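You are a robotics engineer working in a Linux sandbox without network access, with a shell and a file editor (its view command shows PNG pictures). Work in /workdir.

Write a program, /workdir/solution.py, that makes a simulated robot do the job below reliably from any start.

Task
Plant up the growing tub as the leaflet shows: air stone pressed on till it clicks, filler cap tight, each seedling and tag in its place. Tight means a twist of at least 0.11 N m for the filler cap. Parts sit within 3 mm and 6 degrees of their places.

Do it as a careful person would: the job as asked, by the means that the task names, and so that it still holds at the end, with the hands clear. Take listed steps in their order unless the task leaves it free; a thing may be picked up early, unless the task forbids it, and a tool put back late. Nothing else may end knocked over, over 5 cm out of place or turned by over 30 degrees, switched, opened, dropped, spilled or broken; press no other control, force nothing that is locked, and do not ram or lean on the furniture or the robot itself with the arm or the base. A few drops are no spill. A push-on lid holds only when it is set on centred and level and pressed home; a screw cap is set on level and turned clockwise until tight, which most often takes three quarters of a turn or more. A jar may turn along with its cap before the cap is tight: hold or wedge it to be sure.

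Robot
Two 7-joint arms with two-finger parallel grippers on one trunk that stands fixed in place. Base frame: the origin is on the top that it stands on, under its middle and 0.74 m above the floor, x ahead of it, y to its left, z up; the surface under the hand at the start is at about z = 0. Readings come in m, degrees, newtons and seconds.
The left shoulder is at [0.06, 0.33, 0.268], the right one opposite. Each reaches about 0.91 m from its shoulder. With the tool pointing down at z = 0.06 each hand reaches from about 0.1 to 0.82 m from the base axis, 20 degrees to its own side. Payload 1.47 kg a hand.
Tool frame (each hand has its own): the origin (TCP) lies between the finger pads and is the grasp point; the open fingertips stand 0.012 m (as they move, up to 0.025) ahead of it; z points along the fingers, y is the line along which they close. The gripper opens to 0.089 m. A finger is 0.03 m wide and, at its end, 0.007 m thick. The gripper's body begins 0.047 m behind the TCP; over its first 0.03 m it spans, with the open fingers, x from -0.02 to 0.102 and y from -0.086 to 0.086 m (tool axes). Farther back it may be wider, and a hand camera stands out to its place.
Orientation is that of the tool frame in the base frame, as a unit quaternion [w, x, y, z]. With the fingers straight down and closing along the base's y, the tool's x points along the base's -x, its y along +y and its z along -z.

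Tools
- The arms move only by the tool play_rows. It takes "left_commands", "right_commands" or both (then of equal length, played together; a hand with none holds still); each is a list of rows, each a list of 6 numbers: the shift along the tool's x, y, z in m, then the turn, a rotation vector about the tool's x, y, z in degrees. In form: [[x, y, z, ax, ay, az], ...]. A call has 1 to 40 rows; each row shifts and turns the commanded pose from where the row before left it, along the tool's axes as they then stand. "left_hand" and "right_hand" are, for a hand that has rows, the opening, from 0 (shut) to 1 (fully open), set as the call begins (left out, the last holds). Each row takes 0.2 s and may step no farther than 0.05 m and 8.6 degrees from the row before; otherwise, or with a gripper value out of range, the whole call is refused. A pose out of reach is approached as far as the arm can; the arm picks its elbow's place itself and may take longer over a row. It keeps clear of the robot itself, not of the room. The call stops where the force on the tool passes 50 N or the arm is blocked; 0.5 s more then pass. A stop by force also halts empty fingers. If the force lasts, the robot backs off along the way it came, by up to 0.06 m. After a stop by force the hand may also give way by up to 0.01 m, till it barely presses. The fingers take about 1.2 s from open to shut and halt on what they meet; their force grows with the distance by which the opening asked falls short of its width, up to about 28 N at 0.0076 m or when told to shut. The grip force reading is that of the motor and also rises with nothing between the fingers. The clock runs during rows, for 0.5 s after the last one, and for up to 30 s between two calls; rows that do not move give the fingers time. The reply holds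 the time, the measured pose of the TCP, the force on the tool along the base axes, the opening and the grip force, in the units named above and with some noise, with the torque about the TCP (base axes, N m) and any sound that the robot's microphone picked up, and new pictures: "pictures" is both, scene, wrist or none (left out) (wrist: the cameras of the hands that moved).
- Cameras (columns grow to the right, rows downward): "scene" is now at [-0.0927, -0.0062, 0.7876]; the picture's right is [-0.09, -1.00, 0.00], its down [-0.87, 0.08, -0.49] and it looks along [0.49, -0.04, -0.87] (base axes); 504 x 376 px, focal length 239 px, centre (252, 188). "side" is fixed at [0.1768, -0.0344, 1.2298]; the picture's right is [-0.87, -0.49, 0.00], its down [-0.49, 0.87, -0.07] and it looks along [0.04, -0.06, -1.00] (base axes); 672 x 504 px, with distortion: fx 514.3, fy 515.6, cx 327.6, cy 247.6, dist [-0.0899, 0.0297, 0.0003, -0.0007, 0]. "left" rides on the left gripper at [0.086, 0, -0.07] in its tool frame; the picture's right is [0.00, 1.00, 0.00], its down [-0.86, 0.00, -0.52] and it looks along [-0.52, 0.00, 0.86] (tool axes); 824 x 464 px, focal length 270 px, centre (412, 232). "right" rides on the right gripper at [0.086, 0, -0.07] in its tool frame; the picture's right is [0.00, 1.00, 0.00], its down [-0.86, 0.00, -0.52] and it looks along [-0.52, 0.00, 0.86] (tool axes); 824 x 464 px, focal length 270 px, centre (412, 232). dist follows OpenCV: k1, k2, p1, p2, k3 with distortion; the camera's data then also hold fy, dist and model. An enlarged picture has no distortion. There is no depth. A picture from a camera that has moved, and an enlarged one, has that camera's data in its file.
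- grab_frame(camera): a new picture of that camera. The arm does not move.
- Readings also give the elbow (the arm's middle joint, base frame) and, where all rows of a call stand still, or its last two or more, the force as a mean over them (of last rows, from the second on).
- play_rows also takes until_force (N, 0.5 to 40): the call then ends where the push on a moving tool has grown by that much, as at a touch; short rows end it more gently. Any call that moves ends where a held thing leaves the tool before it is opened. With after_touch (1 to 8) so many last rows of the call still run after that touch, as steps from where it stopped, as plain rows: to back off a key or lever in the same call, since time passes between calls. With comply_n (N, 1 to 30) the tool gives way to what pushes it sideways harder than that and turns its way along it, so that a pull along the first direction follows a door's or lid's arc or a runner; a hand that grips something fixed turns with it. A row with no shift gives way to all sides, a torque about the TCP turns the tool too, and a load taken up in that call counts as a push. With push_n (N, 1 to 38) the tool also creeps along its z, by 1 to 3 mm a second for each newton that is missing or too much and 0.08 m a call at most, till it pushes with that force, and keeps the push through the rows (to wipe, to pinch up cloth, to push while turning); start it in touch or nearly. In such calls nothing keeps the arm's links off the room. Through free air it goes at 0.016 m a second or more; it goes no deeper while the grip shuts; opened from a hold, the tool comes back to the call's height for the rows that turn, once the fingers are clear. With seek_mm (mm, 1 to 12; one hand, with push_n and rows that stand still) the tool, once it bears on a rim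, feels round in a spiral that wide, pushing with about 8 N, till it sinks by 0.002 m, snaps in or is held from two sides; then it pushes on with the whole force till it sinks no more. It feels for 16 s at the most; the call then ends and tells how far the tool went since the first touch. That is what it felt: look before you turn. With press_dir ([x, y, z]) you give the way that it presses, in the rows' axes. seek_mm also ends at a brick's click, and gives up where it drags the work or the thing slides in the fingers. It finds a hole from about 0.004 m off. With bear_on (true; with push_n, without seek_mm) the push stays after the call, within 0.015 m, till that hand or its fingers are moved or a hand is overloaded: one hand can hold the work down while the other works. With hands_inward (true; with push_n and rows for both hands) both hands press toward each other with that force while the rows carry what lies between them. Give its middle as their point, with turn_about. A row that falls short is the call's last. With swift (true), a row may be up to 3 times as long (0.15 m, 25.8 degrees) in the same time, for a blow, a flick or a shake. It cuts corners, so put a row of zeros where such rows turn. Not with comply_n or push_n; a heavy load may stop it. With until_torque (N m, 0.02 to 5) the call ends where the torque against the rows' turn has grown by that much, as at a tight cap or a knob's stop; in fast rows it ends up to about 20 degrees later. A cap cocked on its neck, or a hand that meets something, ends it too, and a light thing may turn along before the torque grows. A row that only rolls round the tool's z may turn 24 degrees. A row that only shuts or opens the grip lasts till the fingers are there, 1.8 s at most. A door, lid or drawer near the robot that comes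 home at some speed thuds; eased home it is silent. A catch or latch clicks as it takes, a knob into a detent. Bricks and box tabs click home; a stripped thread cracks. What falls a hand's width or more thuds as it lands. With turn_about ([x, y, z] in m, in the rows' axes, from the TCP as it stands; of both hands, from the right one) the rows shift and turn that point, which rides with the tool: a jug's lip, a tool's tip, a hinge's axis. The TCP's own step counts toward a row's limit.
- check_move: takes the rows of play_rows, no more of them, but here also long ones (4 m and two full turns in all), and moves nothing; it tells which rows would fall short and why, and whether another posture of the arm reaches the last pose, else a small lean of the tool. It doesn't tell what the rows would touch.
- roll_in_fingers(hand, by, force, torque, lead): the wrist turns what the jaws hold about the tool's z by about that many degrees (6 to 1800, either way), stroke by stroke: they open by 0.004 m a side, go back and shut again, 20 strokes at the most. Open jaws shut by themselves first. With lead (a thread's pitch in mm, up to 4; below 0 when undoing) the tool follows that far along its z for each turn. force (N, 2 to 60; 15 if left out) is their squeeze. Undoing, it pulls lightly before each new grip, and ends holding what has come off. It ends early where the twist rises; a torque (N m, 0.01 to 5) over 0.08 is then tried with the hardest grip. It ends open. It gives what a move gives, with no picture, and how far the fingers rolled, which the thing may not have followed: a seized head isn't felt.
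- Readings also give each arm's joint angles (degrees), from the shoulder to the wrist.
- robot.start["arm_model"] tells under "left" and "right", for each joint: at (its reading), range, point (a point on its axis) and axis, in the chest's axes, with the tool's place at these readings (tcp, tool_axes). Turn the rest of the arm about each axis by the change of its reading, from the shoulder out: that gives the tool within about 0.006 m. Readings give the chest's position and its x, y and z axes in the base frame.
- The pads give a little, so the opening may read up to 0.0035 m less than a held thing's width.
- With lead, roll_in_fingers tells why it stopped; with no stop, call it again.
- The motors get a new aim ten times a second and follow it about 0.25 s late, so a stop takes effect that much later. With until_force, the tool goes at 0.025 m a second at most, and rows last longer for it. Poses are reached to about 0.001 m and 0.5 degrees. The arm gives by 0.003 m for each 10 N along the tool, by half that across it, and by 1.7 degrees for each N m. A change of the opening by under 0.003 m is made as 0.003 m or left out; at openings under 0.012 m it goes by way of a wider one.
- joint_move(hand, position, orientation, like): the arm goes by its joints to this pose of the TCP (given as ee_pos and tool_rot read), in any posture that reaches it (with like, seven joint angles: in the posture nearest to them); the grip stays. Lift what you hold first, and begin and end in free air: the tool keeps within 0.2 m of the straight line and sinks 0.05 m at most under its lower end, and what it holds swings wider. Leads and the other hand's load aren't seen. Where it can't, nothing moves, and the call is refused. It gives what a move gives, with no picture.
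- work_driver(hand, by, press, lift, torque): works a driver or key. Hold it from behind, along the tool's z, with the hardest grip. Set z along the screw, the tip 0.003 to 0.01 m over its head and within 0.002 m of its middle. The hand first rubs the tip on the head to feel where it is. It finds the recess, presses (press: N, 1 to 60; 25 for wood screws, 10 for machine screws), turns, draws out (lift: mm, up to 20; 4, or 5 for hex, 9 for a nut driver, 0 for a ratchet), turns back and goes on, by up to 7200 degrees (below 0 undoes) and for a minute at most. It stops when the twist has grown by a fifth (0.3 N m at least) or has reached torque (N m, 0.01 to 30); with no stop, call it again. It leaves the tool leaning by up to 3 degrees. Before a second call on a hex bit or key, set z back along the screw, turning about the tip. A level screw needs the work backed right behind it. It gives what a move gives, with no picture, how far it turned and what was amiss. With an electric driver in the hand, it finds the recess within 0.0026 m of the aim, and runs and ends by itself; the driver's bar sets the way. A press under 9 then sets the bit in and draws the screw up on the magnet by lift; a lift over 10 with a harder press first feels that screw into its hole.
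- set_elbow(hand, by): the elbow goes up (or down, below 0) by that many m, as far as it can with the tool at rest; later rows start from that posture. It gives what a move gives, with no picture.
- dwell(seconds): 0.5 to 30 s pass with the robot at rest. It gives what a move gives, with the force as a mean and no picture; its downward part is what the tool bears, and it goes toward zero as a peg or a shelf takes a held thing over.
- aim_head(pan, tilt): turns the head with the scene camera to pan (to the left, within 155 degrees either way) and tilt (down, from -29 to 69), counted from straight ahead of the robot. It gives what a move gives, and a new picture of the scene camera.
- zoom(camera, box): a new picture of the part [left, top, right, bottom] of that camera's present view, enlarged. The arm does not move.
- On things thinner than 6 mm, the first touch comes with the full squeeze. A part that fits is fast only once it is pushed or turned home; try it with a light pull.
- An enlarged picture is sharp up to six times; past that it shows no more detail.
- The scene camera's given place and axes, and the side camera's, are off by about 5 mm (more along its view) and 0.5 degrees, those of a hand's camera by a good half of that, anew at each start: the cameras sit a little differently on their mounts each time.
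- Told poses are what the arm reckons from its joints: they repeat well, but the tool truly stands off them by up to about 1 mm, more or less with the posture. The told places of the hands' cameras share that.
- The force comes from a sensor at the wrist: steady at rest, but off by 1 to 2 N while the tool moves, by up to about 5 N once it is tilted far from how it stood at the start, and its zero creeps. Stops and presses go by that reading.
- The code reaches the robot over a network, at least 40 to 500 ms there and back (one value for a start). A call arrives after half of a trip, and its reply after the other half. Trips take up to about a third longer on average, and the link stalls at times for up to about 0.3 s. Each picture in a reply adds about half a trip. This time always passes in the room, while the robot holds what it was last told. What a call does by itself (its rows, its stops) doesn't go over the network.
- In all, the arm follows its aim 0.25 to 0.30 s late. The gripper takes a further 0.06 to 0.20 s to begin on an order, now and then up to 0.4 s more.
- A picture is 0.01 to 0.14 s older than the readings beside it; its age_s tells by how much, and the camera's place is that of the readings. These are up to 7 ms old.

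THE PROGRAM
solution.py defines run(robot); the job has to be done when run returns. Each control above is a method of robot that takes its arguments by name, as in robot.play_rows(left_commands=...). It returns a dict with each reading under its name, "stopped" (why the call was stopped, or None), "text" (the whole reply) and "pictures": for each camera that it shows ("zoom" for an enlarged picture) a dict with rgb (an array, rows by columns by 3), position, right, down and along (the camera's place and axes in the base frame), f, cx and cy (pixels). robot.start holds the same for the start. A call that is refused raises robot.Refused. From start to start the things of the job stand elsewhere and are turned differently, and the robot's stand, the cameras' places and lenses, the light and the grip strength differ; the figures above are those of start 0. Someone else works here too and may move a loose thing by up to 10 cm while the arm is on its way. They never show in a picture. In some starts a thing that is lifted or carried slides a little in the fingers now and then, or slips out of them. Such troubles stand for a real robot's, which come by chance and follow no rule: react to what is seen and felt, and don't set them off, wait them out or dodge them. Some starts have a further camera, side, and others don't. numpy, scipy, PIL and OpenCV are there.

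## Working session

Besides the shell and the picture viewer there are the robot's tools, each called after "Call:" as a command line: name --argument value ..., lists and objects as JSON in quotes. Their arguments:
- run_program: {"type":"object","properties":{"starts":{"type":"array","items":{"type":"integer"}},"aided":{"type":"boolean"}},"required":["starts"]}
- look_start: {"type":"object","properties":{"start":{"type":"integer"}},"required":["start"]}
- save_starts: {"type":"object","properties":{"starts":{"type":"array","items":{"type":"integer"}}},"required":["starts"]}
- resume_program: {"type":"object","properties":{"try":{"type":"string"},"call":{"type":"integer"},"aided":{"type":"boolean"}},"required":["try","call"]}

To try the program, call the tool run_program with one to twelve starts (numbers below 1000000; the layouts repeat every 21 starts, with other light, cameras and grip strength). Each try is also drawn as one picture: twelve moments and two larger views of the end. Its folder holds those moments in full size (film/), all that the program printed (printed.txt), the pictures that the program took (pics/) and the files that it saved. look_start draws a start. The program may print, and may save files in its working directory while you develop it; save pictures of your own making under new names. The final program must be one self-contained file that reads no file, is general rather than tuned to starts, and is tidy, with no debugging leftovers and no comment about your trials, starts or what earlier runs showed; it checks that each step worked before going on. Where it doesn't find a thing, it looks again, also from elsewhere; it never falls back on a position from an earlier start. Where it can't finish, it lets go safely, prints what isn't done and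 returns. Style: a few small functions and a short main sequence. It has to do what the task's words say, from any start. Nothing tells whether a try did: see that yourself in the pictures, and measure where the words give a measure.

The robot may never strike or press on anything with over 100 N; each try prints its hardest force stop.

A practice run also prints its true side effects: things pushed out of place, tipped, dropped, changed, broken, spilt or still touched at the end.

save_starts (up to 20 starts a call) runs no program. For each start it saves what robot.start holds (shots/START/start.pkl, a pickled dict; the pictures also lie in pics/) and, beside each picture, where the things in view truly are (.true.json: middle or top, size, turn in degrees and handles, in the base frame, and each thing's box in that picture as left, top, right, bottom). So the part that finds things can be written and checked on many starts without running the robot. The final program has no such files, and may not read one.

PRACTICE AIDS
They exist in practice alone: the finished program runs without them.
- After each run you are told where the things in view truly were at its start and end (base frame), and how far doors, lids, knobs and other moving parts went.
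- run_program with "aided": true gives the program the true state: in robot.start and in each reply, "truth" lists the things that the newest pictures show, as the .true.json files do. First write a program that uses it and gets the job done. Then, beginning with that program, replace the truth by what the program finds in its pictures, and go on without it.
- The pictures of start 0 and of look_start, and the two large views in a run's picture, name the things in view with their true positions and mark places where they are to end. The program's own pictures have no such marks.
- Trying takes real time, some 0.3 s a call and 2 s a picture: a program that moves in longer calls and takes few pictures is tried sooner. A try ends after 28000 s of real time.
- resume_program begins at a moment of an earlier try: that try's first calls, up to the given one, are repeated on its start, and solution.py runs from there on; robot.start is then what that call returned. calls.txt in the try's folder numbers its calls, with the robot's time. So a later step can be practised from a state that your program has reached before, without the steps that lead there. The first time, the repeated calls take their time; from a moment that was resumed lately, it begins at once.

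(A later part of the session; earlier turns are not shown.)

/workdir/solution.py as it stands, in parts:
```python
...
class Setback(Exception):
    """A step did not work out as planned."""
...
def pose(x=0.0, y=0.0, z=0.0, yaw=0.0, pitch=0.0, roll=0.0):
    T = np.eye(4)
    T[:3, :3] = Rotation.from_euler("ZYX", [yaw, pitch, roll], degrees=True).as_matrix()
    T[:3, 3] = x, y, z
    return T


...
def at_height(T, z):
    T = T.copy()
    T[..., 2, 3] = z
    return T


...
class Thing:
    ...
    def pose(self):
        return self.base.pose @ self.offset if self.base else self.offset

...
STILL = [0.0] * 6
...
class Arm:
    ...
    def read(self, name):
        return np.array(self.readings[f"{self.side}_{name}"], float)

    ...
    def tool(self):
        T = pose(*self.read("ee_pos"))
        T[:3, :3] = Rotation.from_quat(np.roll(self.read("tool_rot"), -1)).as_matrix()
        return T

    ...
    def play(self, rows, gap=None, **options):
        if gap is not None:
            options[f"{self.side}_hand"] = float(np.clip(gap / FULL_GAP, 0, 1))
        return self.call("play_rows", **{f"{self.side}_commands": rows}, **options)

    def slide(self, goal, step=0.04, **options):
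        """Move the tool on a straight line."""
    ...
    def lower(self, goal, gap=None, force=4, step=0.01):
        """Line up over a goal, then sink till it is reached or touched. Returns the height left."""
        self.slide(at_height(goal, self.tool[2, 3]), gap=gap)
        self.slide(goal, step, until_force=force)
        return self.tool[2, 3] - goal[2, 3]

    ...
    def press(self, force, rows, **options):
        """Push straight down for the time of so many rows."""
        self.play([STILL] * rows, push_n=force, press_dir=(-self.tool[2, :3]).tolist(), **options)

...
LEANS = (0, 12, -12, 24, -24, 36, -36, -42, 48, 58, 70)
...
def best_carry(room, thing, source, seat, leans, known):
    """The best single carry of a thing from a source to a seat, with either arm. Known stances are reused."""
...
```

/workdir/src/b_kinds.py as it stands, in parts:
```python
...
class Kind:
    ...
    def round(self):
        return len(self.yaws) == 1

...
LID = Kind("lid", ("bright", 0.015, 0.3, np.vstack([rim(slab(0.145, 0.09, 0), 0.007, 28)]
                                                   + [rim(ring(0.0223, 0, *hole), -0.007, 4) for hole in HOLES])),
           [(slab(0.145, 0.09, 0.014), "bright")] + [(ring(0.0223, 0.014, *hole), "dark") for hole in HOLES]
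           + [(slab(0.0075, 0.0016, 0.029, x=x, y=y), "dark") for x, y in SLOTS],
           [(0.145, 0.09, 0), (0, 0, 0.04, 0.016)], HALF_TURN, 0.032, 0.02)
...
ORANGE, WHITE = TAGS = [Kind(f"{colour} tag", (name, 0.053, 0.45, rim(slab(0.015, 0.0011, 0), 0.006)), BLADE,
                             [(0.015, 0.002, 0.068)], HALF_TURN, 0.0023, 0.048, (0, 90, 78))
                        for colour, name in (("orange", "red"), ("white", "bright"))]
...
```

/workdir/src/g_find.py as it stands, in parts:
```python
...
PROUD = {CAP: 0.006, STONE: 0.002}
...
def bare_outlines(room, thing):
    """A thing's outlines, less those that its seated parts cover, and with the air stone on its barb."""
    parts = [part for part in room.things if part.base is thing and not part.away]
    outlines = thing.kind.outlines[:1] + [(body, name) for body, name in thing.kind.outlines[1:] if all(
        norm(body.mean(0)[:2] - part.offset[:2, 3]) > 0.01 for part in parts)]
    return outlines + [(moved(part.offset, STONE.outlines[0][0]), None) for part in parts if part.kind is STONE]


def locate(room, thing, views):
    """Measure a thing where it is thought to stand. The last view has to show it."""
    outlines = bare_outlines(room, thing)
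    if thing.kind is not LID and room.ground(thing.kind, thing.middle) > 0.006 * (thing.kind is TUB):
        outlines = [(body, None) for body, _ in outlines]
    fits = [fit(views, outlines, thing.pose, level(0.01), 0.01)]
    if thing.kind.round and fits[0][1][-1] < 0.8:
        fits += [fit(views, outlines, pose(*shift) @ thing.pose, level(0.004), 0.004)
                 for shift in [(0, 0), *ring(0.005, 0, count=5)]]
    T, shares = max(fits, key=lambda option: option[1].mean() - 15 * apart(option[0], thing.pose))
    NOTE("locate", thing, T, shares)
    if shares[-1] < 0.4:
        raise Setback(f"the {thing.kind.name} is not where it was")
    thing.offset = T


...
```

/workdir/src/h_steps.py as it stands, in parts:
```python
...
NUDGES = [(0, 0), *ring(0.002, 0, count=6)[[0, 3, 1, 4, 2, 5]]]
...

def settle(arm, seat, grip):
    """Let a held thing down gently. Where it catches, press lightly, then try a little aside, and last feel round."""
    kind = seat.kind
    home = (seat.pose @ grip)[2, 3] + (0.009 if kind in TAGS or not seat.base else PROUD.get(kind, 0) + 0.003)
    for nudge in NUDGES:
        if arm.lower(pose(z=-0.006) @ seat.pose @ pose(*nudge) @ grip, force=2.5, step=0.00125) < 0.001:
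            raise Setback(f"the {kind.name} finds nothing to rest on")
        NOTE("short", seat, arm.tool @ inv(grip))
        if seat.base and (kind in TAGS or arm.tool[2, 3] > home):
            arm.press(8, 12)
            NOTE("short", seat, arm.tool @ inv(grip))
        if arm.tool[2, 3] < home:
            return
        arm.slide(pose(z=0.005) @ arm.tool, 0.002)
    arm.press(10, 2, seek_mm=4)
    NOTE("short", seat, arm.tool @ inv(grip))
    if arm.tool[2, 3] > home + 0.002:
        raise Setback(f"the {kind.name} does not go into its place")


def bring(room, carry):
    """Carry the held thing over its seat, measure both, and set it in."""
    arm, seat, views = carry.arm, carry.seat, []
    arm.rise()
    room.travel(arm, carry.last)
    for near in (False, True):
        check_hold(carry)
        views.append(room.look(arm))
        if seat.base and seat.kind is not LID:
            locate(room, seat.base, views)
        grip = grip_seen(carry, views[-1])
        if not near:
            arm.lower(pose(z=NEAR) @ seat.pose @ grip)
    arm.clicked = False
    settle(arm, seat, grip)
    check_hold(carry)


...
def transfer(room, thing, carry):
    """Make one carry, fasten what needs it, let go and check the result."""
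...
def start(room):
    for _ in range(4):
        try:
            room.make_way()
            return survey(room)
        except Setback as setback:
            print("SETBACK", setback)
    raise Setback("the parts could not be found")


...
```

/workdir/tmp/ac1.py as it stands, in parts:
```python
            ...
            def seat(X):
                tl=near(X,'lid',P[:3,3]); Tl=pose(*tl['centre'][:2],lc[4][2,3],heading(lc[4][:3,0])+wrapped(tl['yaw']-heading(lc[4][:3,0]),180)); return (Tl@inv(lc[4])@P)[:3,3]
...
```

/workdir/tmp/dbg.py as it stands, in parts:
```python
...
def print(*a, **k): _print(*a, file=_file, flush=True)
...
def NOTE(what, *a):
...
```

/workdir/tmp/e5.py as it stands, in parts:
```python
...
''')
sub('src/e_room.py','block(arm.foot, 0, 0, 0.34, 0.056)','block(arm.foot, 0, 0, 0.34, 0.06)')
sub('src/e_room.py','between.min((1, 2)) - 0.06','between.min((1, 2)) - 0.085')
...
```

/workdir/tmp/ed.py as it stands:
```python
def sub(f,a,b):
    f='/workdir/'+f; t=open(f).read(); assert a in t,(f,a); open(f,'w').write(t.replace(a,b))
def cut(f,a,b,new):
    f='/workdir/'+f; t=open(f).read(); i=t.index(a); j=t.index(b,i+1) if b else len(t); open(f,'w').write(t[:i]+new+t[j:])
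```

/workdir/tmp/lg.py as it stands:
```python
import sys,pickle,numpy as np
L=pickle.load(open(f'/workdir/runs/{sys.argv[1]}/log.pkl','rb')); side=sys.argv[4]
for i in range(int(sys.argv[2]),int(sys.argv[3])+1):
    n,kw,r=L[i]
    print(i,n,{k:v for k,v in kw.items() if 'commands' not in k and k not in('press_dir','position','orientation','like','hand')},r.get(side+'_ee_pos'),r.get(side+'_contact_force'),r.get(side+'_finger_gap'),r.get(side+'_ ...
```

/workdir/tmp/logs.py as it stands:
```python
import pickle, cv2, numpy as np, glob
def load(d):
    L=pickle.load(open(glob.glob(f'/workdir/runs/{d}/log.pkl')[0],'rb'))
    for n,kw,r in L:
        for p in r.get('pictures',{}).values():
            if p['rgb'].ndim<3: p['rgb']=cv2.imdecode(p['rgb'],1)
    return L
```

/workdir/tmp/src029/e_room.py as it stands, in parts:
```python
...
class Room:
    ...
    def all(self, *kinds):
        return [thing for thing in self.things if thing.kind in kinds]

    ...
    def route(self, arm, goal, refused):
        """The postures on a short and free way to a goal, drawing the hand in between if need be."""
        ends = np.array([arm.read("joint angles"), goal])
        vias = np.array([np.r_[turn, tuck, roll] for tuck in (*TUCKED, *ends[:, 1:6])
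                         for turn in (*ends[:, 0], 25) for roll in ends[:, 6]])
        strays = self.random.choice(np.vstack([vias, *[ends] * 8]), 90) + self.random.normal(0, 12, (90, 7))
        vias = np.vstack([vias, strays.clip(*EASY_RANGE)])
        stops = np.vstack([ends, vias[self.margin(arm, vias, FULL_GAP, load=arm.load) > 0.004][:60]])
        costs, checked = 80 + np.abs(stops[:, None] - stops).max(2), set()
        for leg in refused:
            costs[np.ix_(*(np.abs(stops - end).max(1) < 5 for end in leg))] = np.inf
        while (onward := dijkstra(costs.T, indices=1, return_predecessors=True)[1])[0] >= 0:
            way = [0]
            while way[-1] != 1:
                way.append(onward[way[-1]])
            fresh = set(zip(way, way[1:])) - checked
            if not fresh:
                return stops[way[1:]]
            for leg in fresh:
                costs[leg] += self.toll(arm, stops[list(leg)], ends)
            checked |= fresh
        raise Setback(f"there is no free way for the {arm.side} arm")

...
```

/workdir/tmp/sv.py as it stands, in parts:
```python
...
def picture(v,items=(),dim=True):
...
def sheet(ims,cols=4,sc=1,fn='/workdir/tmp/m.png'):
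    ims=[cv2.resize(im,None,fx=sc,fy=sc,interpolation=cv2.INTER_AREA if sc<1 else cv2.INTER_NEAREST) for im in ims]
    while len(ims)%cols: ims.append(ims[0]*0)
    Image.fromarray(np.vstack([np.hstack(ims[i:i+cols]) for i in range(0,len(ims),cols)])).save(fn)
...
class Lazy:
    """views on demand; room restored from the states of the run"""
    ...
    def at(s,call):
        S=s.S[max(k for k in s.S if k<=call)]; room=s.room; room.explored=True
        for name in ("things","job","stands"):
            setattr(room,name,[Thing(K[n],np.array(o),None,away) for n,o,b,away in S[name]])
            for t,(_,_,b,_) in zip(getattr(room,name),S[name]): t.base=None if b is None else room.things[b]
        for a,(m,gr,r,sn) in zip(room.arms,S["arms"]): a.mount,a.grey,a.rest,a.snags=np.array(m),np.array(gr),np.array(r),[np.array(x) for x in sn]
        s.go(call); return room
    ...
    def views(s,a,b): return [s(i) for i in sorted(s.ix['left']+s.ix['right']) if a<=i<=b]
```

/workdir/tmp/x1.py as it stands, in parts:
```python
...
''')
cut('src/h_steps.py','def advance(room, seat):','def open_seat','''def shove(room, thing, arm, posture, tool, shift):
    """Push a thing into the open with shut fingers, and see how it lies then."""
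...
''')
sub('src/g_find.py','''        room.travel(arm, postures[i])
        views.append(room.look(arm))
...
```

```bash
cd /workdir; awk -F'[][]' '$2>=467 && $2<=625' runs/040_start85/notes.txt | grep -v "t=" | cut -c1-150; python3 tmp/lg.py 040_start85 483 492 right | cut -c1-170; cat > tmp/v.py <<'E'
import sys; sys.path.insert(0,'/workdir/tmp')
from sv import *
Z=Lazy('040_start80'); room=Z.at(280); lid=room.all(LID)[0]
ims=[picture(Z(i),[(bare_outlines(room,lid),[n for n in Z.N if n[0]==i and n[2]=='lid'][0][4])]) for i in (277,280)]
Z=Lazy('040_start85'); room=Z.at(480); lid=room.all(LID)[0]
ims+=[picture(v,[(bare_outlines(room,lid),[n for n in Z.N if n[0]==v.i and n[2]=='lid'][0][4]),(WHITE.outlines,[n for n in Z.N if n[0]==v.i and n[1]=='in hand'][0][4])]) for v in Z.views(478,490)]
sheet(ims,2)
E
python3 tmp/v.py
```

```text
[467] check white tag d=[0.4 0.2 0. ] 0.2/0.3 ERR=[ 0.  -0.1  0. ] tilt 0 yaw 0.6 0.92
[467] CARRY white tag right 0.0 -> 0.0 lean 0.0 0.0 13.47 26.0
[471] locate tag holder d=[-0.1 -0.3  0. ] 0.1/0.0 ERR=[-0.2 -0.9  1. ] tilt 0 yaw 0.2 [1.]
[474] locate tag holder d=[-0. -0.  0.] -0.0/0.0 ERR=[-0.2 -1.   1. ] tilt 0 yaw 0.2 [1.     0.9663]
[481] locate lid d=[-0.4  0.4  0. ] -0.0/0.0 ERR=[ 0.1  0.3 -0. ] tilt 0 yaw 0.4 [0.9754]
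[481] in hand white tag d=[ 0.3 -0.1  0. ] -0.0/0.0 ERR=[-0.2  0.8 14.5] tilt 0 yaw 0.3 [0.8636]
[484] locate lid d=[ 0.  -0.1  0. ] 0.0/0.0 ERR=[ 0.2  0.2 -0. ] tilt 0 yaw 0.4 [0.9754 0.7753]
[484] in hand white tag d=[ 0.2 -0.1  0. ] -0.0/0.0 ERR=[ 0.3  0.3 14.2] tilt 0 yaw 0.3 [0.8523]
[486] short white tag d=[ 0.5  0.2 14.3] -0.1/0.1
[487] short white tag d=[ 2.5 -0.7 14.1] -0.2/0.5
[490] short white tag d=[ 0.3 -0.9 14.3] 0.3/0.3
[491] short white tag d=[ 1.4 -1.5 14.2] -0.1/0.5
[494] short white tag d=[ 0.8  0.8 14.2] 0.3/0.3
[495] short white tag d=[ 2.2  0.3 14. ] 0.3/0.5
[498] short white tag d=[ 1.2 -1.2 14.2] -0.2/0.4
[499] short white tag d=[ 2.7 -2.1 13.7] -0.1/0.1
[502] short white tag d=[-1.8  1.3 13.9] -0.2/0.3
[503] short white tag d=[-0.1  0.5 14. ] -0.1/0.2
[506] short white tag d=[ 2.5  0.5 14.1] -0.1/0.1
[507] short white tag d=[ 4.2 -0.3 13.7] -0.2/0.5
[510] short white tag d=[-1.1 -0.3 13.9] -0.1/0.4
[511] short white tag d=[ 0.7 -1.  13.8] -0.2/0.7
[513] short white tag d=[ 1.3 -1.  11.5] 0.9/0.7
[517] locate tag holder d=[ 0.5  0.  -0. ] -0.0/0.0 [0.9833]
[517] in hand white tag d=[0. 0. 0.] -0.0/0.1 ERR=[ 0.2  1.1 12. ] tilt 2 yaw 0.4 [0.9326]
[520] locate tag holder d=[-0.2 -0.   0. ] -0.1/0.0 ERR=[ 0.  -0.9  1. ] tilt 0 yaw 0.1 [0.9833 1.    ]
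[520] in hand white tag d=[-0.2  0.   0. ] -0.0/0.4 ERR=[ 0.4  0.9 11.2] tilt 2 yaw -0.2 [0.967]
[522] short white tag d=[ 0.4  0.  24.2] 0.3/0.2
[523] short white tag d=[ 2.3  0.9 21.1] 0.1/0.1
[526] short white tag d=[ 0.3  2.3 11.6] 0.1/0.1
[527] short white tag d=[ 1.7  1.7 11.6] 0.1/0.2
[530] short white tag d=[-0.1 -1.3 11.4] -0.2/0.1
[531] short white tag d=[ 1.3 -1.6 11.5] -0.2/0.3
[534] short white tag d=[-1.6  0.1 11.6] -0.1/0.5
[535] short white tag d=[-0.4 -0.2 11.4] -0.1/0.1
[538] short white tag d=[ 1.7 -0.2 11.3] -0.1/0.2
[539] short white tag d=[ 2.9 -0.8 11.3] -0.1/0.2
[542] short white tag d=[-0.8 -0.9 11.4] 0.4/0.5
[543] short white tag d=[ 0.4 -1.4 11.1] 0.1/0.3
[546] short white tag d=[ 1.5  0.8 11.1] 0.0/0.2
[547] short white tag d=[ 3.3  0.4 11.2] 0.0/0.0
[549] short white tag d=[3.4 0.6 8.8] 1.1/0.0
[573] identify white tag d=[ 149.3 -164.7   79.2] -91.1/0.0 ERR=[ 151. -166.   88.] tilt 2 yaw 89.0 0 0 
[594] identify white tag d=[-2.7  0.1 -8.8] -1.0/0.0 ERR=[-1.  -1.2  0. ] tilt 2 yaw -0.8 0.82 6 tag holder
[594] CARRY white tag right 0.0 -> 0.0 lean 0.0 0.0 13.48 26.0
[598] locate tag holder d=[-0.1 -0.1  0. ] -0.0/0.0 ERR=[-0.2 -0.3  1. ] tilt 0 yaw 0.2 [1.]
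[601] locate tag holder d=[-0. -0.  0.] 0.0/0.0 ERR=[-0.2 -0.3  1. ] tilt 0 yaw 0.2 [0.9917 0.9681]
[608] locate lid d=[-0.9 -0.2  0. ] -0.0/0.0 ERR=[-0.3 -0.5 -0. ] tilt 0 yaw 0.2 [0.9754]
[608] in hand white tag d=[ 0.2 -0.1 -0. ] 0.0/0.1 ERR=[1.1 1.5 0.4] tilt 0 yaw 0.1 [0.8409]
[611] locate lid d=[-0.  -0.1  0. ] 0.1/0.0 ERR=[-0.3 -0.5 -0. ] tilt 0 yaw 0.2 [0.9754 0.8953]
[611] in hand white tag d=[ 0.2 -0.1  0. ] 0.0/0.2 ERR=[0.6 0.9 0.2] tilt 0 yaw 0.5 [0.8764]
[613] short white tag d=[ 0.2 -0.   0.2] 0.3/0.1
[614] short white tag d=[ 1.3 -0.1  0.3] 0.1/0.2
[618] check white tag d=[ 2.8 -1.9  0.1] -3.3/5.0 ERR=[ 3.1 -0.3  0. ] tilt 5 yaw -3.1 0.94
483 play_rows {'until_force': 4} [0.3311, -0.4006, 0.2035] [-1.3, -0.4, -0.1] 0.0024 17.4 None 
484 grab_frame {'camera': 'right'} None None None None None 
485 play_rows {} [0.3312, -0.4006, 0.2037] [-1.3, -0.6, -0.2] 0.0024 18.0 None 
486 play_rows {'until_force': 2.5} [0.3317, -0.4003, 0.1756] [-0.9, -0.8, 0.2] 0.0024 17.4 stopped in row 26 (right hand): the forc 
487 play_rows {'push_n': 8} [0.3332, -0.4014, 0.1754] [-0.6, 0.3, 7.0] 0.0024 18.1 None 
488 play_rows {} [0.3316, -0.401, 0.1761] [-0.9, 0.0, 0.3] 0.0024 17.5 None 
489 play_rows {} [0.331, -0.4019, 0.176] [-0.1, 1.7, 0.1] 0.0024 17.4 None 
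490 play_rows {'until_force': 2.5} [0.3315, -0.4019, 0.1756] [-0.6, 0.8, 0.1] 0.0024 17.4 stopped in row 4 (right hand): the force 
491 play_rows {'push_n': 8} [0.3321, -0.4022, 0.1755] [-0.3, 1.9, 7.1] 0.0024 17.4 None 
492 play_rows {} [0.331, -0.402, 0.1758] [0.5, 2.2, 0.4] 0.0024 17.2 None 
```

View /workdir/tmp/m.png

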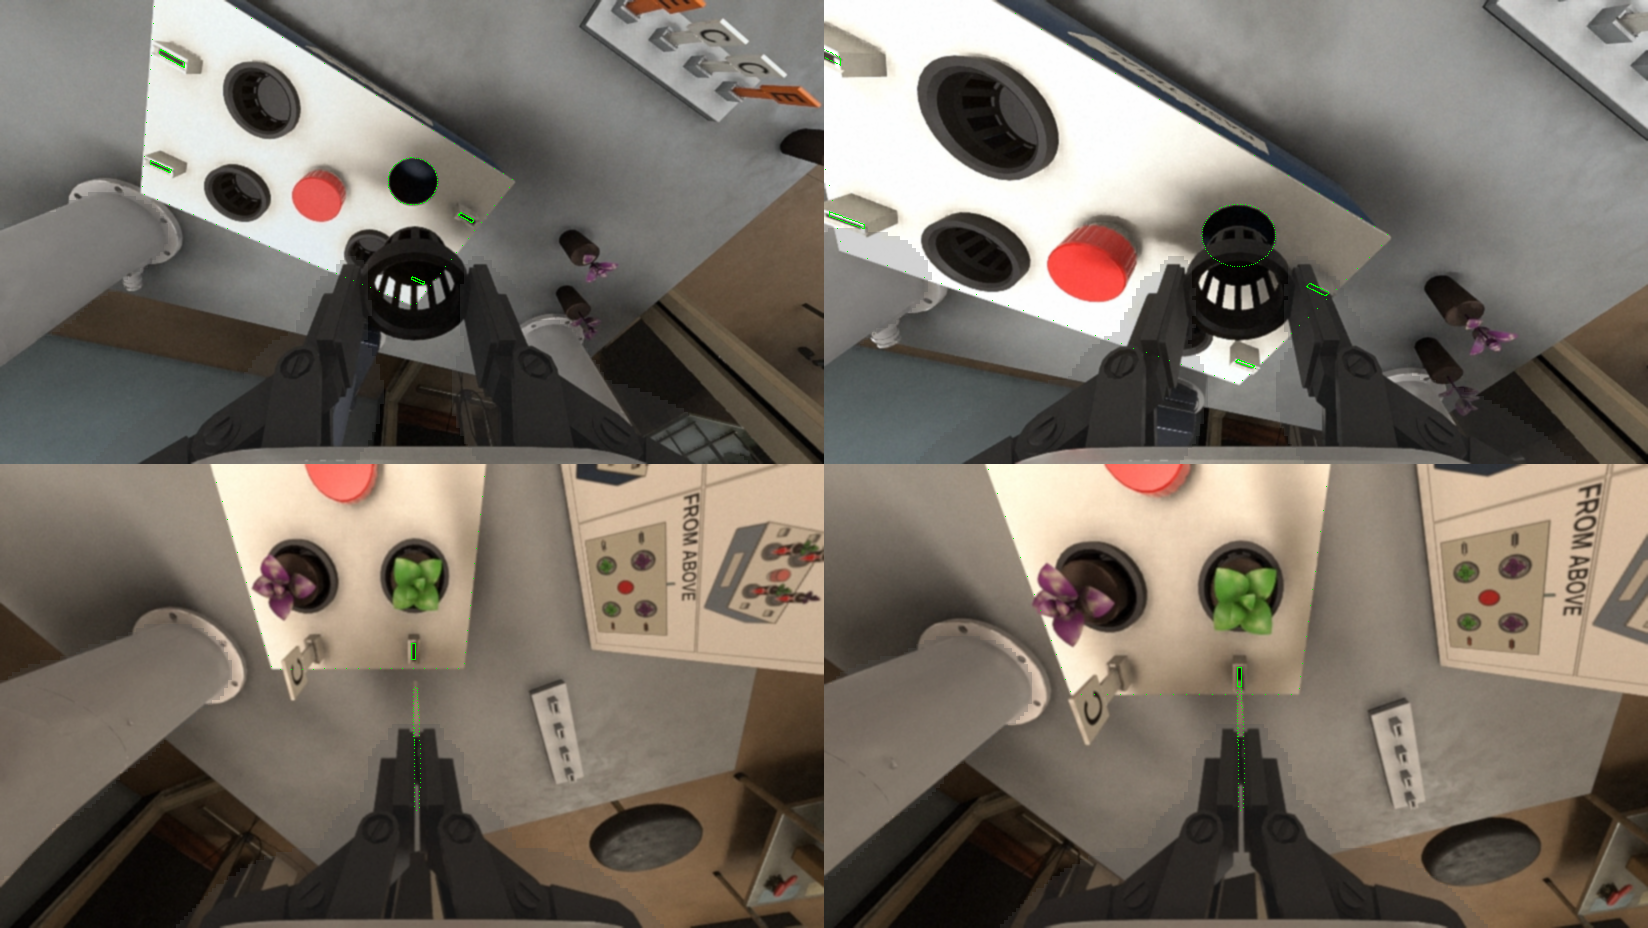

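```bash
cd /workdir; python3 - <<'E'
import glob,re,pickle,numpy as np
rows=[]
for f in glob.glob('runs/02[137]*/notes.txt')+glob.glob('runs/040*/notes.txt'):
    for l in open(f):
        m=re.match(r'\[(\d+)\] locate (.*?) d=.*ERR=\[(.*?)\].*\[([^\[]*)\]\s*$',l)
        if m:
            e=np.array(m.group(3).split(),float); sh=np.array(m.group(4).split(),float)
            rows.append((sh[-1],np.hypot(e[0],e[1]),m.group(2),f[5:16],m.group(1),len(sh)))
print(len(rows))
for r in sorted(rows):
    if r[0]<.55 or r[1]>4: print('%.2f %.1f'%r[:2],*r[2:],end=' | ')
print()
d=[]
for f in glob.glob('runs/040*/log.pkl'):
    L=pickle.load(open(f,'rb'))
    for i,(n,kw,r) in enumerate(L[:-3]):
        if kw.get('push_n')==8:
            s='left' if 'left_commands' in kw else 'right'
            j=i+1+(s+'_hand' in L[i+1][1]); 
            if L[j][0]!='play_rows': continue
            want=-sum(x[2] for x in L[j][1][s+'_commands']); got=L[j][2][s+'_ee_pos'][2]-r[s+'_ee_pos'][2]
            d.append(round((want-got)*1e3,1))
print(sorted(d))
E
```

```text
2502
0.00 0.8 filler cap 021_start31 186 1 | 0.00 0.8 filler cap 021_start31 209 1 | 0.00 0.8 filler cap 021_start31 232 1 | 0.00 0.9 filler cap 021_start31 163 1 | 0.00 3.5 filler cap 021_start31 140 1 | 0.00 58.5 air stone 021_start28 94 2 | 0.00 61.5 air stone 027_start67 73 2 | 0.00 72.8 air stone 027_start55 75 2 | 0.00 75.6 net pot 021_start23 229 2 | 0.00 80.9 net pot 023_start49 214 2 | 0.00 86.8 filler cap 040_start81 163 2 | 0.00 89.7 net pot 021_start26 204 2 | 0.00 97.0 filler cap 040_start84 142 2 | 0.01 72.6 net pot 021_start24 165 2 | 0.01 78.6 net pot 027_start72 766 2 | 0.02 94.4 lid 023_start47 101 2 | 0.04 90.6 net pot 027_start94 326 2 | 0.04 84.6 lid 027_start65 176 2 | 0.15 4.9 net pot 021_start30 236 2 | 0.18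 4.7 net pot 021_start30 320 2 | 0.18 4.9 net pot 021_start25 181 2 | 0.18 5.1 net pot 021_start30 292 2 | 0.23 0.3 net pot 021_start23 365 2 | 0.24 74.7 tub 023_start51 106 1 | 0.24 0.0 net pot 021_start23 281 2 | 0.26 67.0 white tag 021_start21 578 1 | 0.27 0.5 net pot 021_start23 309 2 | 0.27 5.1 net pot 021_start30 264 2 | 0.28 1.1 net pot 021_start23 393 2 | 0.28 2.7 net pot 021_start22 398 2 | 0.29 0.7 net pot 021_start23 337 2 | 0.29 5.0 net pot 021_start30 208 2 | 0.31 5.3 net pot 021_start25 232 2 | 0.31 168.3 orange tag 021_start28 583 1 | 0.33 3.1 net pot 021_start22 314 2 | 0.35 3.0 net pot 021_start22 426 2 | 0.35 158.0 orange tag 021_start28 561 1 | 0.36 2.8 net pot 021_start22 370 2 | 0.36 2.8 net pot 021_start22 236 2 | 0.36 3.1 net pot 021_start22 264 2 | 0.36 6.6 net pot 021_start22 165 2 | 0.36 163.4 orange tag 021_start28 539 1 | 0.37 1.1 net pot 021_start27 290 2 | 0.38 3.1 net pot 021_start22 342 2 | 0.39 1.4 lid 027_start72 682 2 | 0.40 1.0 lid 040_start80 280 2 | 0.40 1.0 net pot 021_start24 237 2 | 0.41 2.7 net pot 021_start23 186 2 | 0.41 6.1 net pot 021_start22 193 2 | 0.42 0.5 tub 040_start76 85 2 | 0.42 1.7 net pot 021_start30 164 2 | 0.42 3.4 net pot 021_start24 286 2 | 0.43 0.9 lid 027_start67 711 2 | 0.43 7.1 net pot 023_start44 215 1 | 0.44 0.7 net pot 021_start27 317 2 | 0.44 1.0 net pot 021_start24 265 2 | 0.44 1.6 net pot 021_start26 254 2 | 0.44 2.1 net pot 021_start27 247 2 | 0.44 0.9 lid 040_start80 348 2 | 0.45 1.0 net pot 021_start27 268 2 | 0.45 2.3 net pot 021_start26 143 2 | 0.46 6.6 net pot 040_start76 190 2 | 0.46 0.9 net pot 021_start25 141 2 | 0.46 2.0 net pot 021_start32 206 2 | 0.46 3.2 net pot 021_start24 216 2 | 0.47 1.2 lid 027_start72 753 2 | 0.47 1.9 net pot 021_start32 164 2 | 0.48 3.2 net pot 027_start55 529 2 | 0.49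 1.6 net pot 021_start28 290 2 | 0.49 3.0 net pot 021_start22 144 2 | 0.49 7.4 net pot 023_start50 166 1 | 0.50 2.6 net pot 021_start21 216 2 | 0.50 49.5 white tag 021_start21 519 2 | 0.51 51.7 white tag 021_start21 550 2 | 0.52 1.6 net pot 040_start76 287 2 | 0.52 0.8 lid 027_start68 688 2 | 0.53 1.5 net pot 021_start28 248 2 | 0.53 1.6 net pot 021_start27 183 2 | 0.53 1.6 net pot 027_start55 386 2 | 0.54 1.7 net pot 021_start26 233 2 | 0.54 2.2 lid 040_start83 413 2 | 0.54 182.4 filler cap 027_start72 486 2 | 0.55 1.1 lid 027_start69 585 2 | 0.55 0.8 lid 040_start79 387 2 | 0.57 5.4 net pot 021_start25 255 1 | 0.57 5.7 net pot 021_start25 204 1 | 0.57 182.1 filler cap 027_start72 483 1 | 0.58 6.6 white tag 021_start21 487 2 | 0.60 4.4 purple seedling 027_start69 721 2 | 0.63 179.4 filler cap 027_start72 409 2 | 0.64 5.4 orange tag 021_start28 448 2 | 0.64 160.9 filler cap 027_start67 687 2 | 0.67 150.4 filler cap 027_start69 311 1 | 0.68 47.7 white tag 021_start21 547 1 | 0.68 4.3 purple seedling 027_start69 718 1 | 0.69 156.3 filler cap 027_start72 353 2 | 0.70 48.7 air stone 027_start70 592 1 | 0.72 49.6 white tag 021_start21 516 1 | 0.72 150.4 filler cap 027_start69 386 1 | 0.73 160.5 filler cap 027_start67 494 2 | 0.73 6.0 net pot 040_start76 187 1 | 0.76 5.7 net pot 021_start30 261 1 | 0.77 156.1 filler cap 027_start72 350 1 | 0.77 178.5 filler cap 027_start72 406 1 | 0.78 5.5 orange tag 021_start28 445 1 | 0.80 160.5 filler cap 027_start67 684 1 | 0.80 160.5 filler cap 027_start67 491 1 | 0.80 137.1 filler cap 027_start67 593 2 | 0.81 150.3 filler cap 027_start69 314 2 | 0.81 150.3 filler cap 027_start69 389 2 | 0.81 137.1 filler cap 027_start67 590 1 | 0.82 5.4 net pot 021_start30 205 1 | 0.83 5.2 net pot 021_start30 289 1 | 0.83 5.6 net pot 021_start30 233 1 |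 0.84 5.9 net pot 021_start22 190 1 | 0.84 5.1 net pot 021_start25 178 1 | 0.85 4.3 net pot 021_start23 160 1 | 0.86 6.3 net pot 021_start22 162 1 | 0.87 5.3 net pot 021_start30 317 1 | 0.87 5.4 net pot 021_start27 244 1 | 0.89 5.4 net pot 021_start25 229 1 | 0.89 5.3 white tag 021_start21 484 1 | 0.90 4.1 net pot 021_start22 233 1 | 1.00 4.3 net pot 021_start22 261 1 | 
[-14.2, 0.6, 1.2, 1.3, 1.9, 2.1, 2.2, 2.5, 2.7, 2.7, 2.7, 2.8, 2.8, 2.8, 2.9, 3.0, 3.0, 3.0, 3.1, 3.1, 3.2, 3.2, 3.2, 3.4, 3.5, 3.6, 3.6, 3.6, 3.8, 3.8, 3.8, 3.8, 3.8, 3.8, 3.9, 3.9, 3.9, 3.9, 3.9, 4.0, 4.0, 4.0, 4.1, 4.1, 4.1, 4.1, 4.2, 4.2, 4.2, 4.2, 4.2, 4.3, 4.3, 4.3, 4.4, 4.4, 4.4, 4.5, 4.5, 4.5, 4.6, 4.6, 4.7, 4.7, 4.7, 4.7, 4.8, 4.8, 4.8, 4.8, 4.9, 4.9, 4.9, 5.0, 5.0, 5.0, 5.0, 5.1, 5.1, 5.1, 5.1, 5.1, 5.1, 5.2, 5.3, 5.3, 5.4]
```

```bash
cd /workdir; cp -r src tmp/src040; python3 - <<'E'
import sys; sys.path.insert(0,'tmp')
from ed import *
sub('src/g_find.py','if shares[-1] < 0.4:','if shares[-1] < 0.33:')
sub('src/e_room.py','np.abs(stops - end).max(1) < 5 for','np.abs(stops - end).max(1) < 30 for')
sub('src/e_room.py','for _ in range(4):\n            try:\n                for posture','for _ in range(6):\n            try:\n                for posture')
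cut('src/h_steps.py','def settle(','def bring(','''def settle(arm, seat, grip):
    """Let a held thing down gently. Where it catches, press lightly, then try a little aside, and last feel round."""
    kind = seat.kind
    home = (seat.pose @ grip)[2, 3] + (0.009 if kind in TAGS or not seat.base else PROUD.get(kind, 0) + 0.003)
    for nudge in NUDGES:
        if arm.lower(pose(z=-0.01) @ seat.pose @ pose(*nudge) @ grip, force=2.5, step=0.00125) < 0.001:
            raise Setback(f"the {kind.name} finds nothing to rest on")
        NOTE("short", seat, arm.tool @ inv(grip))
        if pressed := seat.base and arm.tool[2, 3] > home - 0.008 * (kind in TAGS):
            arm.press(8, 12)
            NOTE("short", seat, arm.tool @ inv(grip))
        seated = arm.tool[2, 3] < home
        if pressed or not seated:
            arm.slide(pose(z=0.0045) @ arm.tool, 0.002)
        if seated:
            return
    arm.press(10, 2, seek_mm=4)
    NOTE("short", seat, arm.tool @ inv(grip))
    if arm.tool[2, 3] > home + 0.002:
        raise Setback(f"the {kind.name} does not go into its place")


''')
E
cat > tmp/probe_tag.py <<'E'

COUNT = itertools.count()
def settle(arm, seat, grip):
    k = next(COUNT); mode = 'ABC'[k % 3]
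    home = (seat.pose @ grip)[2, 3]
    goal = pose(z=-0.01) @ seat.pose @ grip
    arm.slide(at_height(goal, arm.tool[2, 3])); free = arm.read('contact_force')
    arm.slide(goal, 0.00125, until_force=2.5)
    touch = arm.tool[2, 3] - home
    if mode != 'A' or touch > 0.001:
        arm.press(8, 12); arm.slide(pose(z=0.0045) @ arm.tool, 0.002)
    F0 = seat.pose[:3, :3].T @ (arm.read('contact_force') - free)
    if mode == 'C':
        arm.play([STILL] * 3)
        f = arm.read('contact_force') - free; n = seat.pose[:3, 1]
        arm.slide(pose(*(n * (f @ n) * 0.0005)) @ arm.tool, 0.002)
    arm.play([STILL] * 3)
    F = seat.pose[:3, :3].T @ (arm.read('contact_force') - free)
    RES[:] = [mode, seat.base.kind.name[:3], round(touch * 1e3, 1), F0.round(1), F.round(1), ((inv(seat.pose) @ arm.tool @ inv(grip))[:3, 3] * 1e3).round(1)]
RES = []
def plant(room):
    tags = room.all(*TAGS); slots = [s for s in room.job if s.kind in TAGS]; homes = [replace(t) for t in tags]
    for seats in (slots, homes):
        for t, s in zip(tags, seats):
            try:
                c = best_carry(room, t, t, replace(s, kind=t.kind), LEANS[:3], {})
                if not c.arm or c.score < 0.003: continue
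                transfer(room, t, c)
                X = [x for x in REC.truth if x['name'].endswith('tag')]
                print('RES', *RES, 'tilt', min(X, key=lambda x: norm(t.middle - x['centre']))['tilt'])
            except Setback as e:
                print('SETBACK', e); return
E
cat src/*.py tmp/dbg.py tmp/probe_tag.py > solution.py; python3 -m py_compile solution.py && echo ok
```

```text
ok
```

Call:
run_program --starts '[77,78,80,75]' --aided true

```text
start 77: the program ran to its end; ended at 348 s after 174 calls; force stops 0; side effects: none; picture: runs/041_start77/film.png
truly, at the start (base frame, m): growing tub middle [0.346, -0.177, 0.043], turned -80.0 degrees; tub lid middle [0.333, 0.22, 0.02], turned -10.0 degrees; net pot middle [0.557, -0.568, 0.018], turned 102.0 degrees; green basil seedling middle [0.281, -0.376, 0.039], turned -164.0 degrees; control tag middle [0.465, -0.577, 0.046], turned -90.0 degrees; net pot middle [0.056, -0.579, 0.018], turned 66.0 degrees; green basil seedling middle [0.173, -0.46, 0.039], turned 70.0 degrees; experiment tag middle [0.465, -0.481, 0.046], turned -90.0 degrees; net pot middle [0.308, -0.648, 0.018], turned -28.0 degrees; purple basil seedling middle [0.371, -0.492, 0.039], turned 78.0 degrees; control tag middle [0.465, -0.529, 0.046], turned -90.0 degrees; net pot middle [0.194, -0.684, 0.018], turned 154.0 degrees; purple basil seedling middle [0.185, -0.281, 0.039], turned -90.0 degrees; experiment tag middle [0.466, -0.625, 0.046], turned -90.0 degrees; air stone middle [0.401, 0.036, 0.015], turned -23.0 degrees; filler cap middle [0.149, -0.181, 0.009], turned -59.0 degrees
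truly, at the end (base frame, m): growing tub middle [0.346, -0.177, 0.043], turned -80.0 degrees; tub lid middle [0.334, 0.221, 0.02], turned -10.0 degrees; net pot middle [0.557, -0.568, 0.018], turned 102.0 degrees; green basil seedling middle [0.281, -0.376, 0.039], turned -164.0 degrees; control tag middle [0.464, -0.573, 0.047], turned -90.0 degrees; net pot middle [0.056, -0.579, 0.018], turned 66.0 degrees; green basil seedling middle [0.173, -0.46, 0.039], turned 70.0 degrees; experiment tag middle [0.464, -0.482, 0.046], turned -90.0 degrees; net pot middle [0.308, -0.648, 0.018], turned -28.0 degrees; purple basil seedling middle [0.371, -0.492, 0.039], turned 78.0 degrees; control tag middle [0.464, -0.53, 0.046], turned -90.0 degrees; net pot middle [0.194, -0.684, 0.018], turned 154.0 degrees; purple basil seedling middle [0.185, -0.281, 0.039], turned -90.0 degrees; experiment tag middle [0.463, -0.626, 0.046], turned -90.0 degrees; air stone middle [0.401, 0.036, 0.015], turned -23.0 degrees; filler cap middle [0.149, -0.181, 0.009], turned -59.0 degrees
calls 175 t None real 299

start 78: the program ran to its end; ended at 479 s after 248 calls; force stops 0; side effects: none; picture: runs/041_start78/film.png
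truly, at the start (base frame, m): growing tub middle [0.288, -0.039, 0.043], turned -70.0 degrees; tub lid middle [0.401, 0.395, 0.02], turned 175.0 degrees; net pot middle [0.221, -0.425, 0.018], turned -104.0 degrees; green basil seedling middle [0.034, -0.191, 0.039], turned 109.0 degrees; control tag middle [0.473, -0.362, 0.046], turned -79.0 degrees; net pot middle [0.313, -0.347, 0.018], turned 4.0 degrees; green basil seedling middle [0.245, -0.336, 0.039], turned -37.0 degrees; experiment tag middle [0.455, -0.268, 0.046], turned -79.0 degrees; net pot middle [0.089, -0.488, 0.018], turned -76.0 degrees; purple basil seedling middle [0.582, -0.352, 0.039], turned -136.0 degrees; control tag middle [0.464, -0.315, 0.046], turned -79.0 degrees; net pot middle [0.347, -0.475, 0.018], turned 8.0 degrees; purple basil seedling middle [0.306, -0.264, 0.039], turned -29.0 degrees; experiment tag middle [0.482, -0.409, 0.046], turned -79.0 degrees; air stone middle [0.204, 0.234, 0.015], turned 77.0 degrees; filler cap middle [0.358, 0.229, 0.009], turned -87.0 degrees
truly, at the end (base frame, m): growing tub middle [0.247, -0.002, 0.043], turned -70.0 degrees; tub lid middle [0.401, 0.395, 0.02], turned 175.0 degrees; net pot middle [0.221, -0.425, 0.018], turned -104.0 degrees; green basil seedling middle [0.034, -0.191, 0.039], turned 109.0 degrees; control tag middle [0.474, -0.363, 0.046], turned -79.0 degrees; net pot middle [0.313, -0.347, 0.018], turned 4.0 degrees; green basil seedling middle [0.245, -0.336, 0.039], turned -37.0 degrees; experiment tag middle [0.456, -0.268, 0.046], turned -79.0 degrees; net pot middle [0.089, -0.488, 0.018], turned -76.0 degrees; purple basil seedling middle [0.582, -0.352, 0.039], turned -136.0 degrees; control tag middle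 [0.467, -0.316, 0.046], turned -79.0 degrees; net pot middle [0.347, -0.475, 0.018], turned 8.0 degrees; purple basil seedling middle [0.306, -0.264, 0.039], turned -29.0 degrees; experiment tag middle [0.481, -0.411, 0.046], turned -79.0 degrees; air stone middle [0.204, 0.234, 0.015], turned 77.0 degrees; filler cap middle [0.358, 0.229, 0.009], turned -87.0 degrees
calls 249 t None real 415

start 80: the program ran to its end; ended at 493 s after 259 calls; force stops 0; side effects: none; picture: runs/041_start80/film.png
truly, at the start (base frame, m): growing tub middle [0.238, 0.083, 0.043], turned 82.0 degrees; tub lid middle [0.476, 0.506, 0.02], turned 169.0 degrees; net pot middle [0.29, -0.347, 0.018], turned -112.0 degrees; green basil seedling middle [0.452, -0.391, 0.039], turned -53.0 degrees; control tag middle [0.461, -0.213, 0.046], turned -95.0 degrees; net pot middle [0.256, -0.154, 0.018], turned -170.0 degrees; green basil seedling middle [0.61, -0.137, 0.039], turned -121.0 degrees; experiment tag middle [0.469, -0.117, 0.046], turned -95.0 degrees; net pot middle [0.644, -0.231, 0.018], turned -167.0 degrees; purple basil seedling middle [0.251, -0.233, 0.039], turned -117.0 degrees; control tag middle [0.465, -0.165, 0.046], turned -95.0 degrees; net pot middle [0.115, -0.198, 0.018], turned 72.0 degrees; purple basil seedling middle [0.166, -0.292, 0.039], turned -66.0 degrees; experiment tag middle [0.457, -0.26, 0.046], turned -95.0 degrees; air stone middle [0.419, 0.064, 0.015], turned 102.0 degrees; filler cap middle [0.294, 0.283, 0.009], turned 113.0 degrees
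truly, at the end (base frame, m): growing tub middle [0.238, 0.083, 0.043], turned 82.0 degrees; tub lid middle [0.475, 0.507, 0.02], turned 169.0 degrees; net pot middle [0.29, -0.347, 0.018], turned -112.0 degrees; green basil seedling middle [0.452, -0.391, 0.039], turned -53.0 degrees; control tag middle [0.459, -0.213, 0.046], turned -95.0 degrees; net pot middle [0.256, -0.154, 0.018], turned -170.0 degrees; green basil seedling middle [0.61, -0.137, 0.039], turned -121.0 degrees; experiment tag middle [0.469, -0.116, 0.046], turned -95.0 degrees; net pot middle [0.644, -0.231, 0.018], turned -167.0 degrees; purple basil seedling middle [0.251, -0.233, 0.039], turned -117.0 degrees; control tag middle [0.464, -0.165, 0.046], turned -95.0 degrees; net pot middle [0.115, -0.198, 0.018], turned 72.0 degrees; purple basil seedling middle [0.166, -0.292, 0.039], turned -66.0 degrees; experiment tag middle [0.458, -0.26, 0.046], turned -96.0 degrees; air stone middle [0.419, 0.064, 0.015], turned 102.0 degrees; filler cap middle [0.294, 0.283, 0.009], turned 113.0 degrees
calls 260 t None real 443

start 75: the program ran to its end; ended at 268 s after 140 calls; force stops 0; side effects: none; picture: runs/041_start75/film.png
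truly, at the start (base frame, m): growing tub middle [0.278, -0.286, 0.043], turned 85.0 degrees; tub lid middle [0.479, 0.06, 0.02], turned 155.0 degrees; net pot middle [0.422, -0.49, 0.018], turned 28.0 degrees; green basil seedling middle [0.461, -0.41, 0.039], turned 61.0 degrees; control tag middle [0.416, -0.68, 0.046], turned -82.0 degrees; net pot middle [0.274, -0.508, 0.018], turned -11.0 degrees; green basil seedling middle [0.161, -0.675, 0.039], turned -160.0 degrees; experiment tag middle [0.403, -0.585, 0.046], turned -82.0 degrees; net pot middle [0.15, -0.493, 0.018], turned 95.0 degrees; purple basil seedling middle [0.325, -0.691, 0.039], turned 145.0 degrees; control tag middle [0.41, -0.633, 0.046], turned -82.0 degrees; net pot middle [0.544, -0.706, 0.018], turned 38.0 degrees; purple basil seedling middle [0.437, -0.241, 0.039], turned -172.0 degrees; experiment tag middle [0.423, -0.728, 0.046], turned -82.0 degrees; air stone middle [0.201, -0.089, 0.015], turned 20.0 degrees; filler cap middle [0.103, 0.017, 0.009], turned -92.0 degrees
truly, at the end (base frame, m): growing tub middle [0.278, -0.286, 0.043], turned 85.0 degrees; tub lid middle [0.482, 0.059, 0.02], turned 155.0 degrees; net pot middle [0.422, -0.49, 0.018], turned 28.0 degrees; green basil seedling middle [0.461, -0.41, 0.039], turned 61.0 degrees; control tag middle [0.28, 0.015, 0.001], turned -47.0 degrees; net pot middle [0.274, -0.508, 0.018], turned -11.0 degrees; green basil seedling middle [0.161, -0.675, 0.039], turned -160.0 degrees; experiment tag middle [0.612, 0.046, 0.048], turned -25.0 degrees; net pot middle [0.15, -0.493, 0.018], turned 95.0 degrees; purple basil seedling middle [0.325, -0.691, 0.039], turned 145.0 degrees; control tag middle [0.575, -0.032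, 0.048], turned 155.0 degrees; net pot middle [0.544, -0.706, 0.018], turned 38.0 degrees; purple basil seedling middle [0.437, -0.241, 0.039], turned -172.0 degrees; experiment tag middle [0.423, -0.728, 0.046], turned -82.0 degrees; air stone middle [0.201, -0.089, 0.015], turned 20.0 degrees; filler cap middle [0.103, 0.017, 0.009], turned -92.0 degrees
calls 141 t None real 237
```

```bash
cd /workdir; grep -h "RES\|SETB" runs/041*/notes.txt | sort; tail -25 runs/041_start75/notes.txt | cut -c1-170
```

```text
RES A lid 0.3 [0.1 0.2 0.2] [0.2 0.  0.2] [ 0.9 -0.2  0.3] tilt 5
RES A lid 14.0 [-0.4 -0.4  2.9] [-0.5 -0.1  2.8] [-0.3 -1.3  0. ] tilt 4
RES A lid 3.6 [0.1 0.2 0.3] [-0.1 -0.1  0.2] [-0.6 -0.2  3.7] tilt 2
RES A lid 5.6 [-0.2  0.   2.7] [-0.3 -0.   3. ] [0.7 0.7 5.6] tilt 0
RES A tag 0.2 [-0.1  0.   0.7] [-0.1 -0.3  0.3] [-0.3  0.7  0.2] tilt 0
RES A tag 0.4 [0.2 0.1 0.5] [-0.   0.3  0.2] [ 0.5 -1.2  0.4] tilt 0
RES A tag 12.9 [-0.6  0.2  0.4] [-0.   0.3  0. ] [-0.4 -0.3  0.2] tilt 1
RES B lid 0.0 [-0.1  0.4 -0.2] [-0.1  0.2 -0.1] [ 0.5 -1.2  1. ] tilt 0
RES B lid 14.9 [0.1 0.  3.2] [-0.1  0.3  3.2] [-0.7 -0.2  3.9] tilt 0
RES B lid 3.8 [ 0.4 -0.7  2.7] [ 0.4 -0.4  2.7] [-0.6  0.   3.5] tilt 0
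RES B tag 0.1 [0.2 0.5 2.6] [0.1 0.4 2.7] [-0.1 -0.5  0. ] tilt 5
RES B tag 0.3 [-0.1  0.   0.5] [0.3 0.  0.2] [0.1 0.1 0.1] tilt 4
RES B tag 3.1 [ 0.7 -0.4  2.6] [ 0.6 -0.4  2.7] [0.9 0.3 2.8] tilt 0
RES C lid -0.4 [-0.1  0.2 -0.7] [ 0.1  0.1 -0.6] [-0.2  0.1  0.6] tilt 3
RES C tag -0.4 [0.4 0.1 2.7] [-0.1 -0.2  2.7] [-0.1 -0.1 -0.5] tilt 4
RES C tag 11.5 [ 0.7 -0.6  0.5] [ 0.8 -0.2  0.4] [0.6 0.  2.5] tilt 2
RES C tag 8.1 [-0.3 -0.1  0.1] [-0.3 -0.3  0.1] [-0.2 -0.1  0.6] tilt 3
SETBACK something slipped out of the right hand
SETBACK something slipped out of the right hand
SETBACK the tub did not stay where it was
[45] calibrate lid d=[0. 0. 0.] 0.0/0.0 ERR=[-0.9 -0.6 -0. ] tilt 0 yaw 0.3 [0.98 1.   0.96 0.84 0.82 1.   0.99 1.   1.   1.   1.  ] [ 0.0011  0.003  -0.002   0.2353  0.0
[67] calibrate tub d=[0. 0. 0.] -0.0/0.0 ERR=[-0.   0.4 -0.5] tilt 0 yaw -0.0 [0.79 0.86 0.84 0.78 0.7  0.85 0.94 0.74 0.85 0.83 0.87] [ 0.0007 -0.0016 -0.0016  0.1835  0
[67] tube tub d=[0. 0. 0.] -0.0/0.0 ERR=[-0.   0.4 -0.5] tilt 0 yaw -0.0 0.49 -0.01
[71] locate tag holder d=[-0.2 -1.7  0. ] -0.2/0.0 [0.9885]
[74] locate tag holder d=[-0. -0.  0.] 0.0/0.0 [0.9885 0.988 ]
[82] locate lid d=[0.9 0.  0. ] -0.0/0.0 ERR=[ 0.1 -0.6  0. ] tilt 0 yaw 0.3 [0.987]
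[82] in hand orange tag d=[0.1 0.2 0. ] 0.0/0.3 ERR=[-1.7  0.7  5.3] tilt 2 yaw 0.2 [0.977]
[85] locate lid d=[-0.2 -0.   0. ] -0.0/0.0 ERR=[-0.2 -0.6  0. ] tilt 0 yaw 0.2 [0.987  0.9933]
[85] in hand orange tag d=[0.  0.1 0. ] 0.0/0.1 ERR=[-1.6  0.4  6. ] tilt 2 yaw 0.4 [0.9775]
     [87] t=170.3 play_rows the force on the tool changed by as much as w []
[94] check orange tag d=[ 4.   0.7 -0. ] -4.3/2.3 ERR=[ 0.   0.8 -0. ] tilt 0 yaw -4.1 1.0
RES A lid 5.6 [-0.2  0.   2.7] [-0.3 -0.   3. ] [0.7 0.7 5.6] tilt 0
[99] locate tag holder d=[ 0.3 -0.1  0. ] -0.1/0.0 [0.9917]
[102] locate tag holder d=[0. 0. 0.] 0.0/0.0 [0.9917 0.9901]
[110] locate lid d=[ 2.6 -0.7  0. ] -0.2/0.0 ERR=[-0.6 -0.2  0. ] tilt 0 yaw -0.0 [0.9962]
[110] in hand white tag d=[ 0.   0.1 -0. ] -0.0/0.1 ERR=[-0.  -0.3  4.5] tilt 0 yaw 0.3 [0.8764]
[113] locate lid d=[0.3 0.  0. ] 0.0/0.0 ERR=[-0.3 -0.2  0. ] tilt 0 yaw 0.0 [0.9962 0.9915]
[113] in hand white tag d=[ 0.2  0.3 -0. ] -0.0/0.3 ERR=[-0.5  0.2  3.4] tilt 0 yaw -0.1 [0.8696]
     [115] t=224.6 play_rows the force on the tool changed by as much as w []
[122] check white tag d=[1.9 2.4 0.1] -2.8/2.5 ERR=[0.8 1.2 0. ] tilt 0 yaw -2.8 0.98
RES B lid 14.9 [0.1 0.  3.2] [-0.1  0.3  3.2] [-0.7 -0.2  3.9] tilt 0
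[127] locate tag holder d=[-0.1  0.1  0. ] -0.0/0.0 [0.9917]
[130] locate tag holder d=[-0.1 -0.   0. ] -0.0/0.0 [0.9917 0.9667]
     [137] t=263.6 joint_move the held thing left the tool; the commanded p ['heard: thud']
SETBACK something slipped out of the right hand
```

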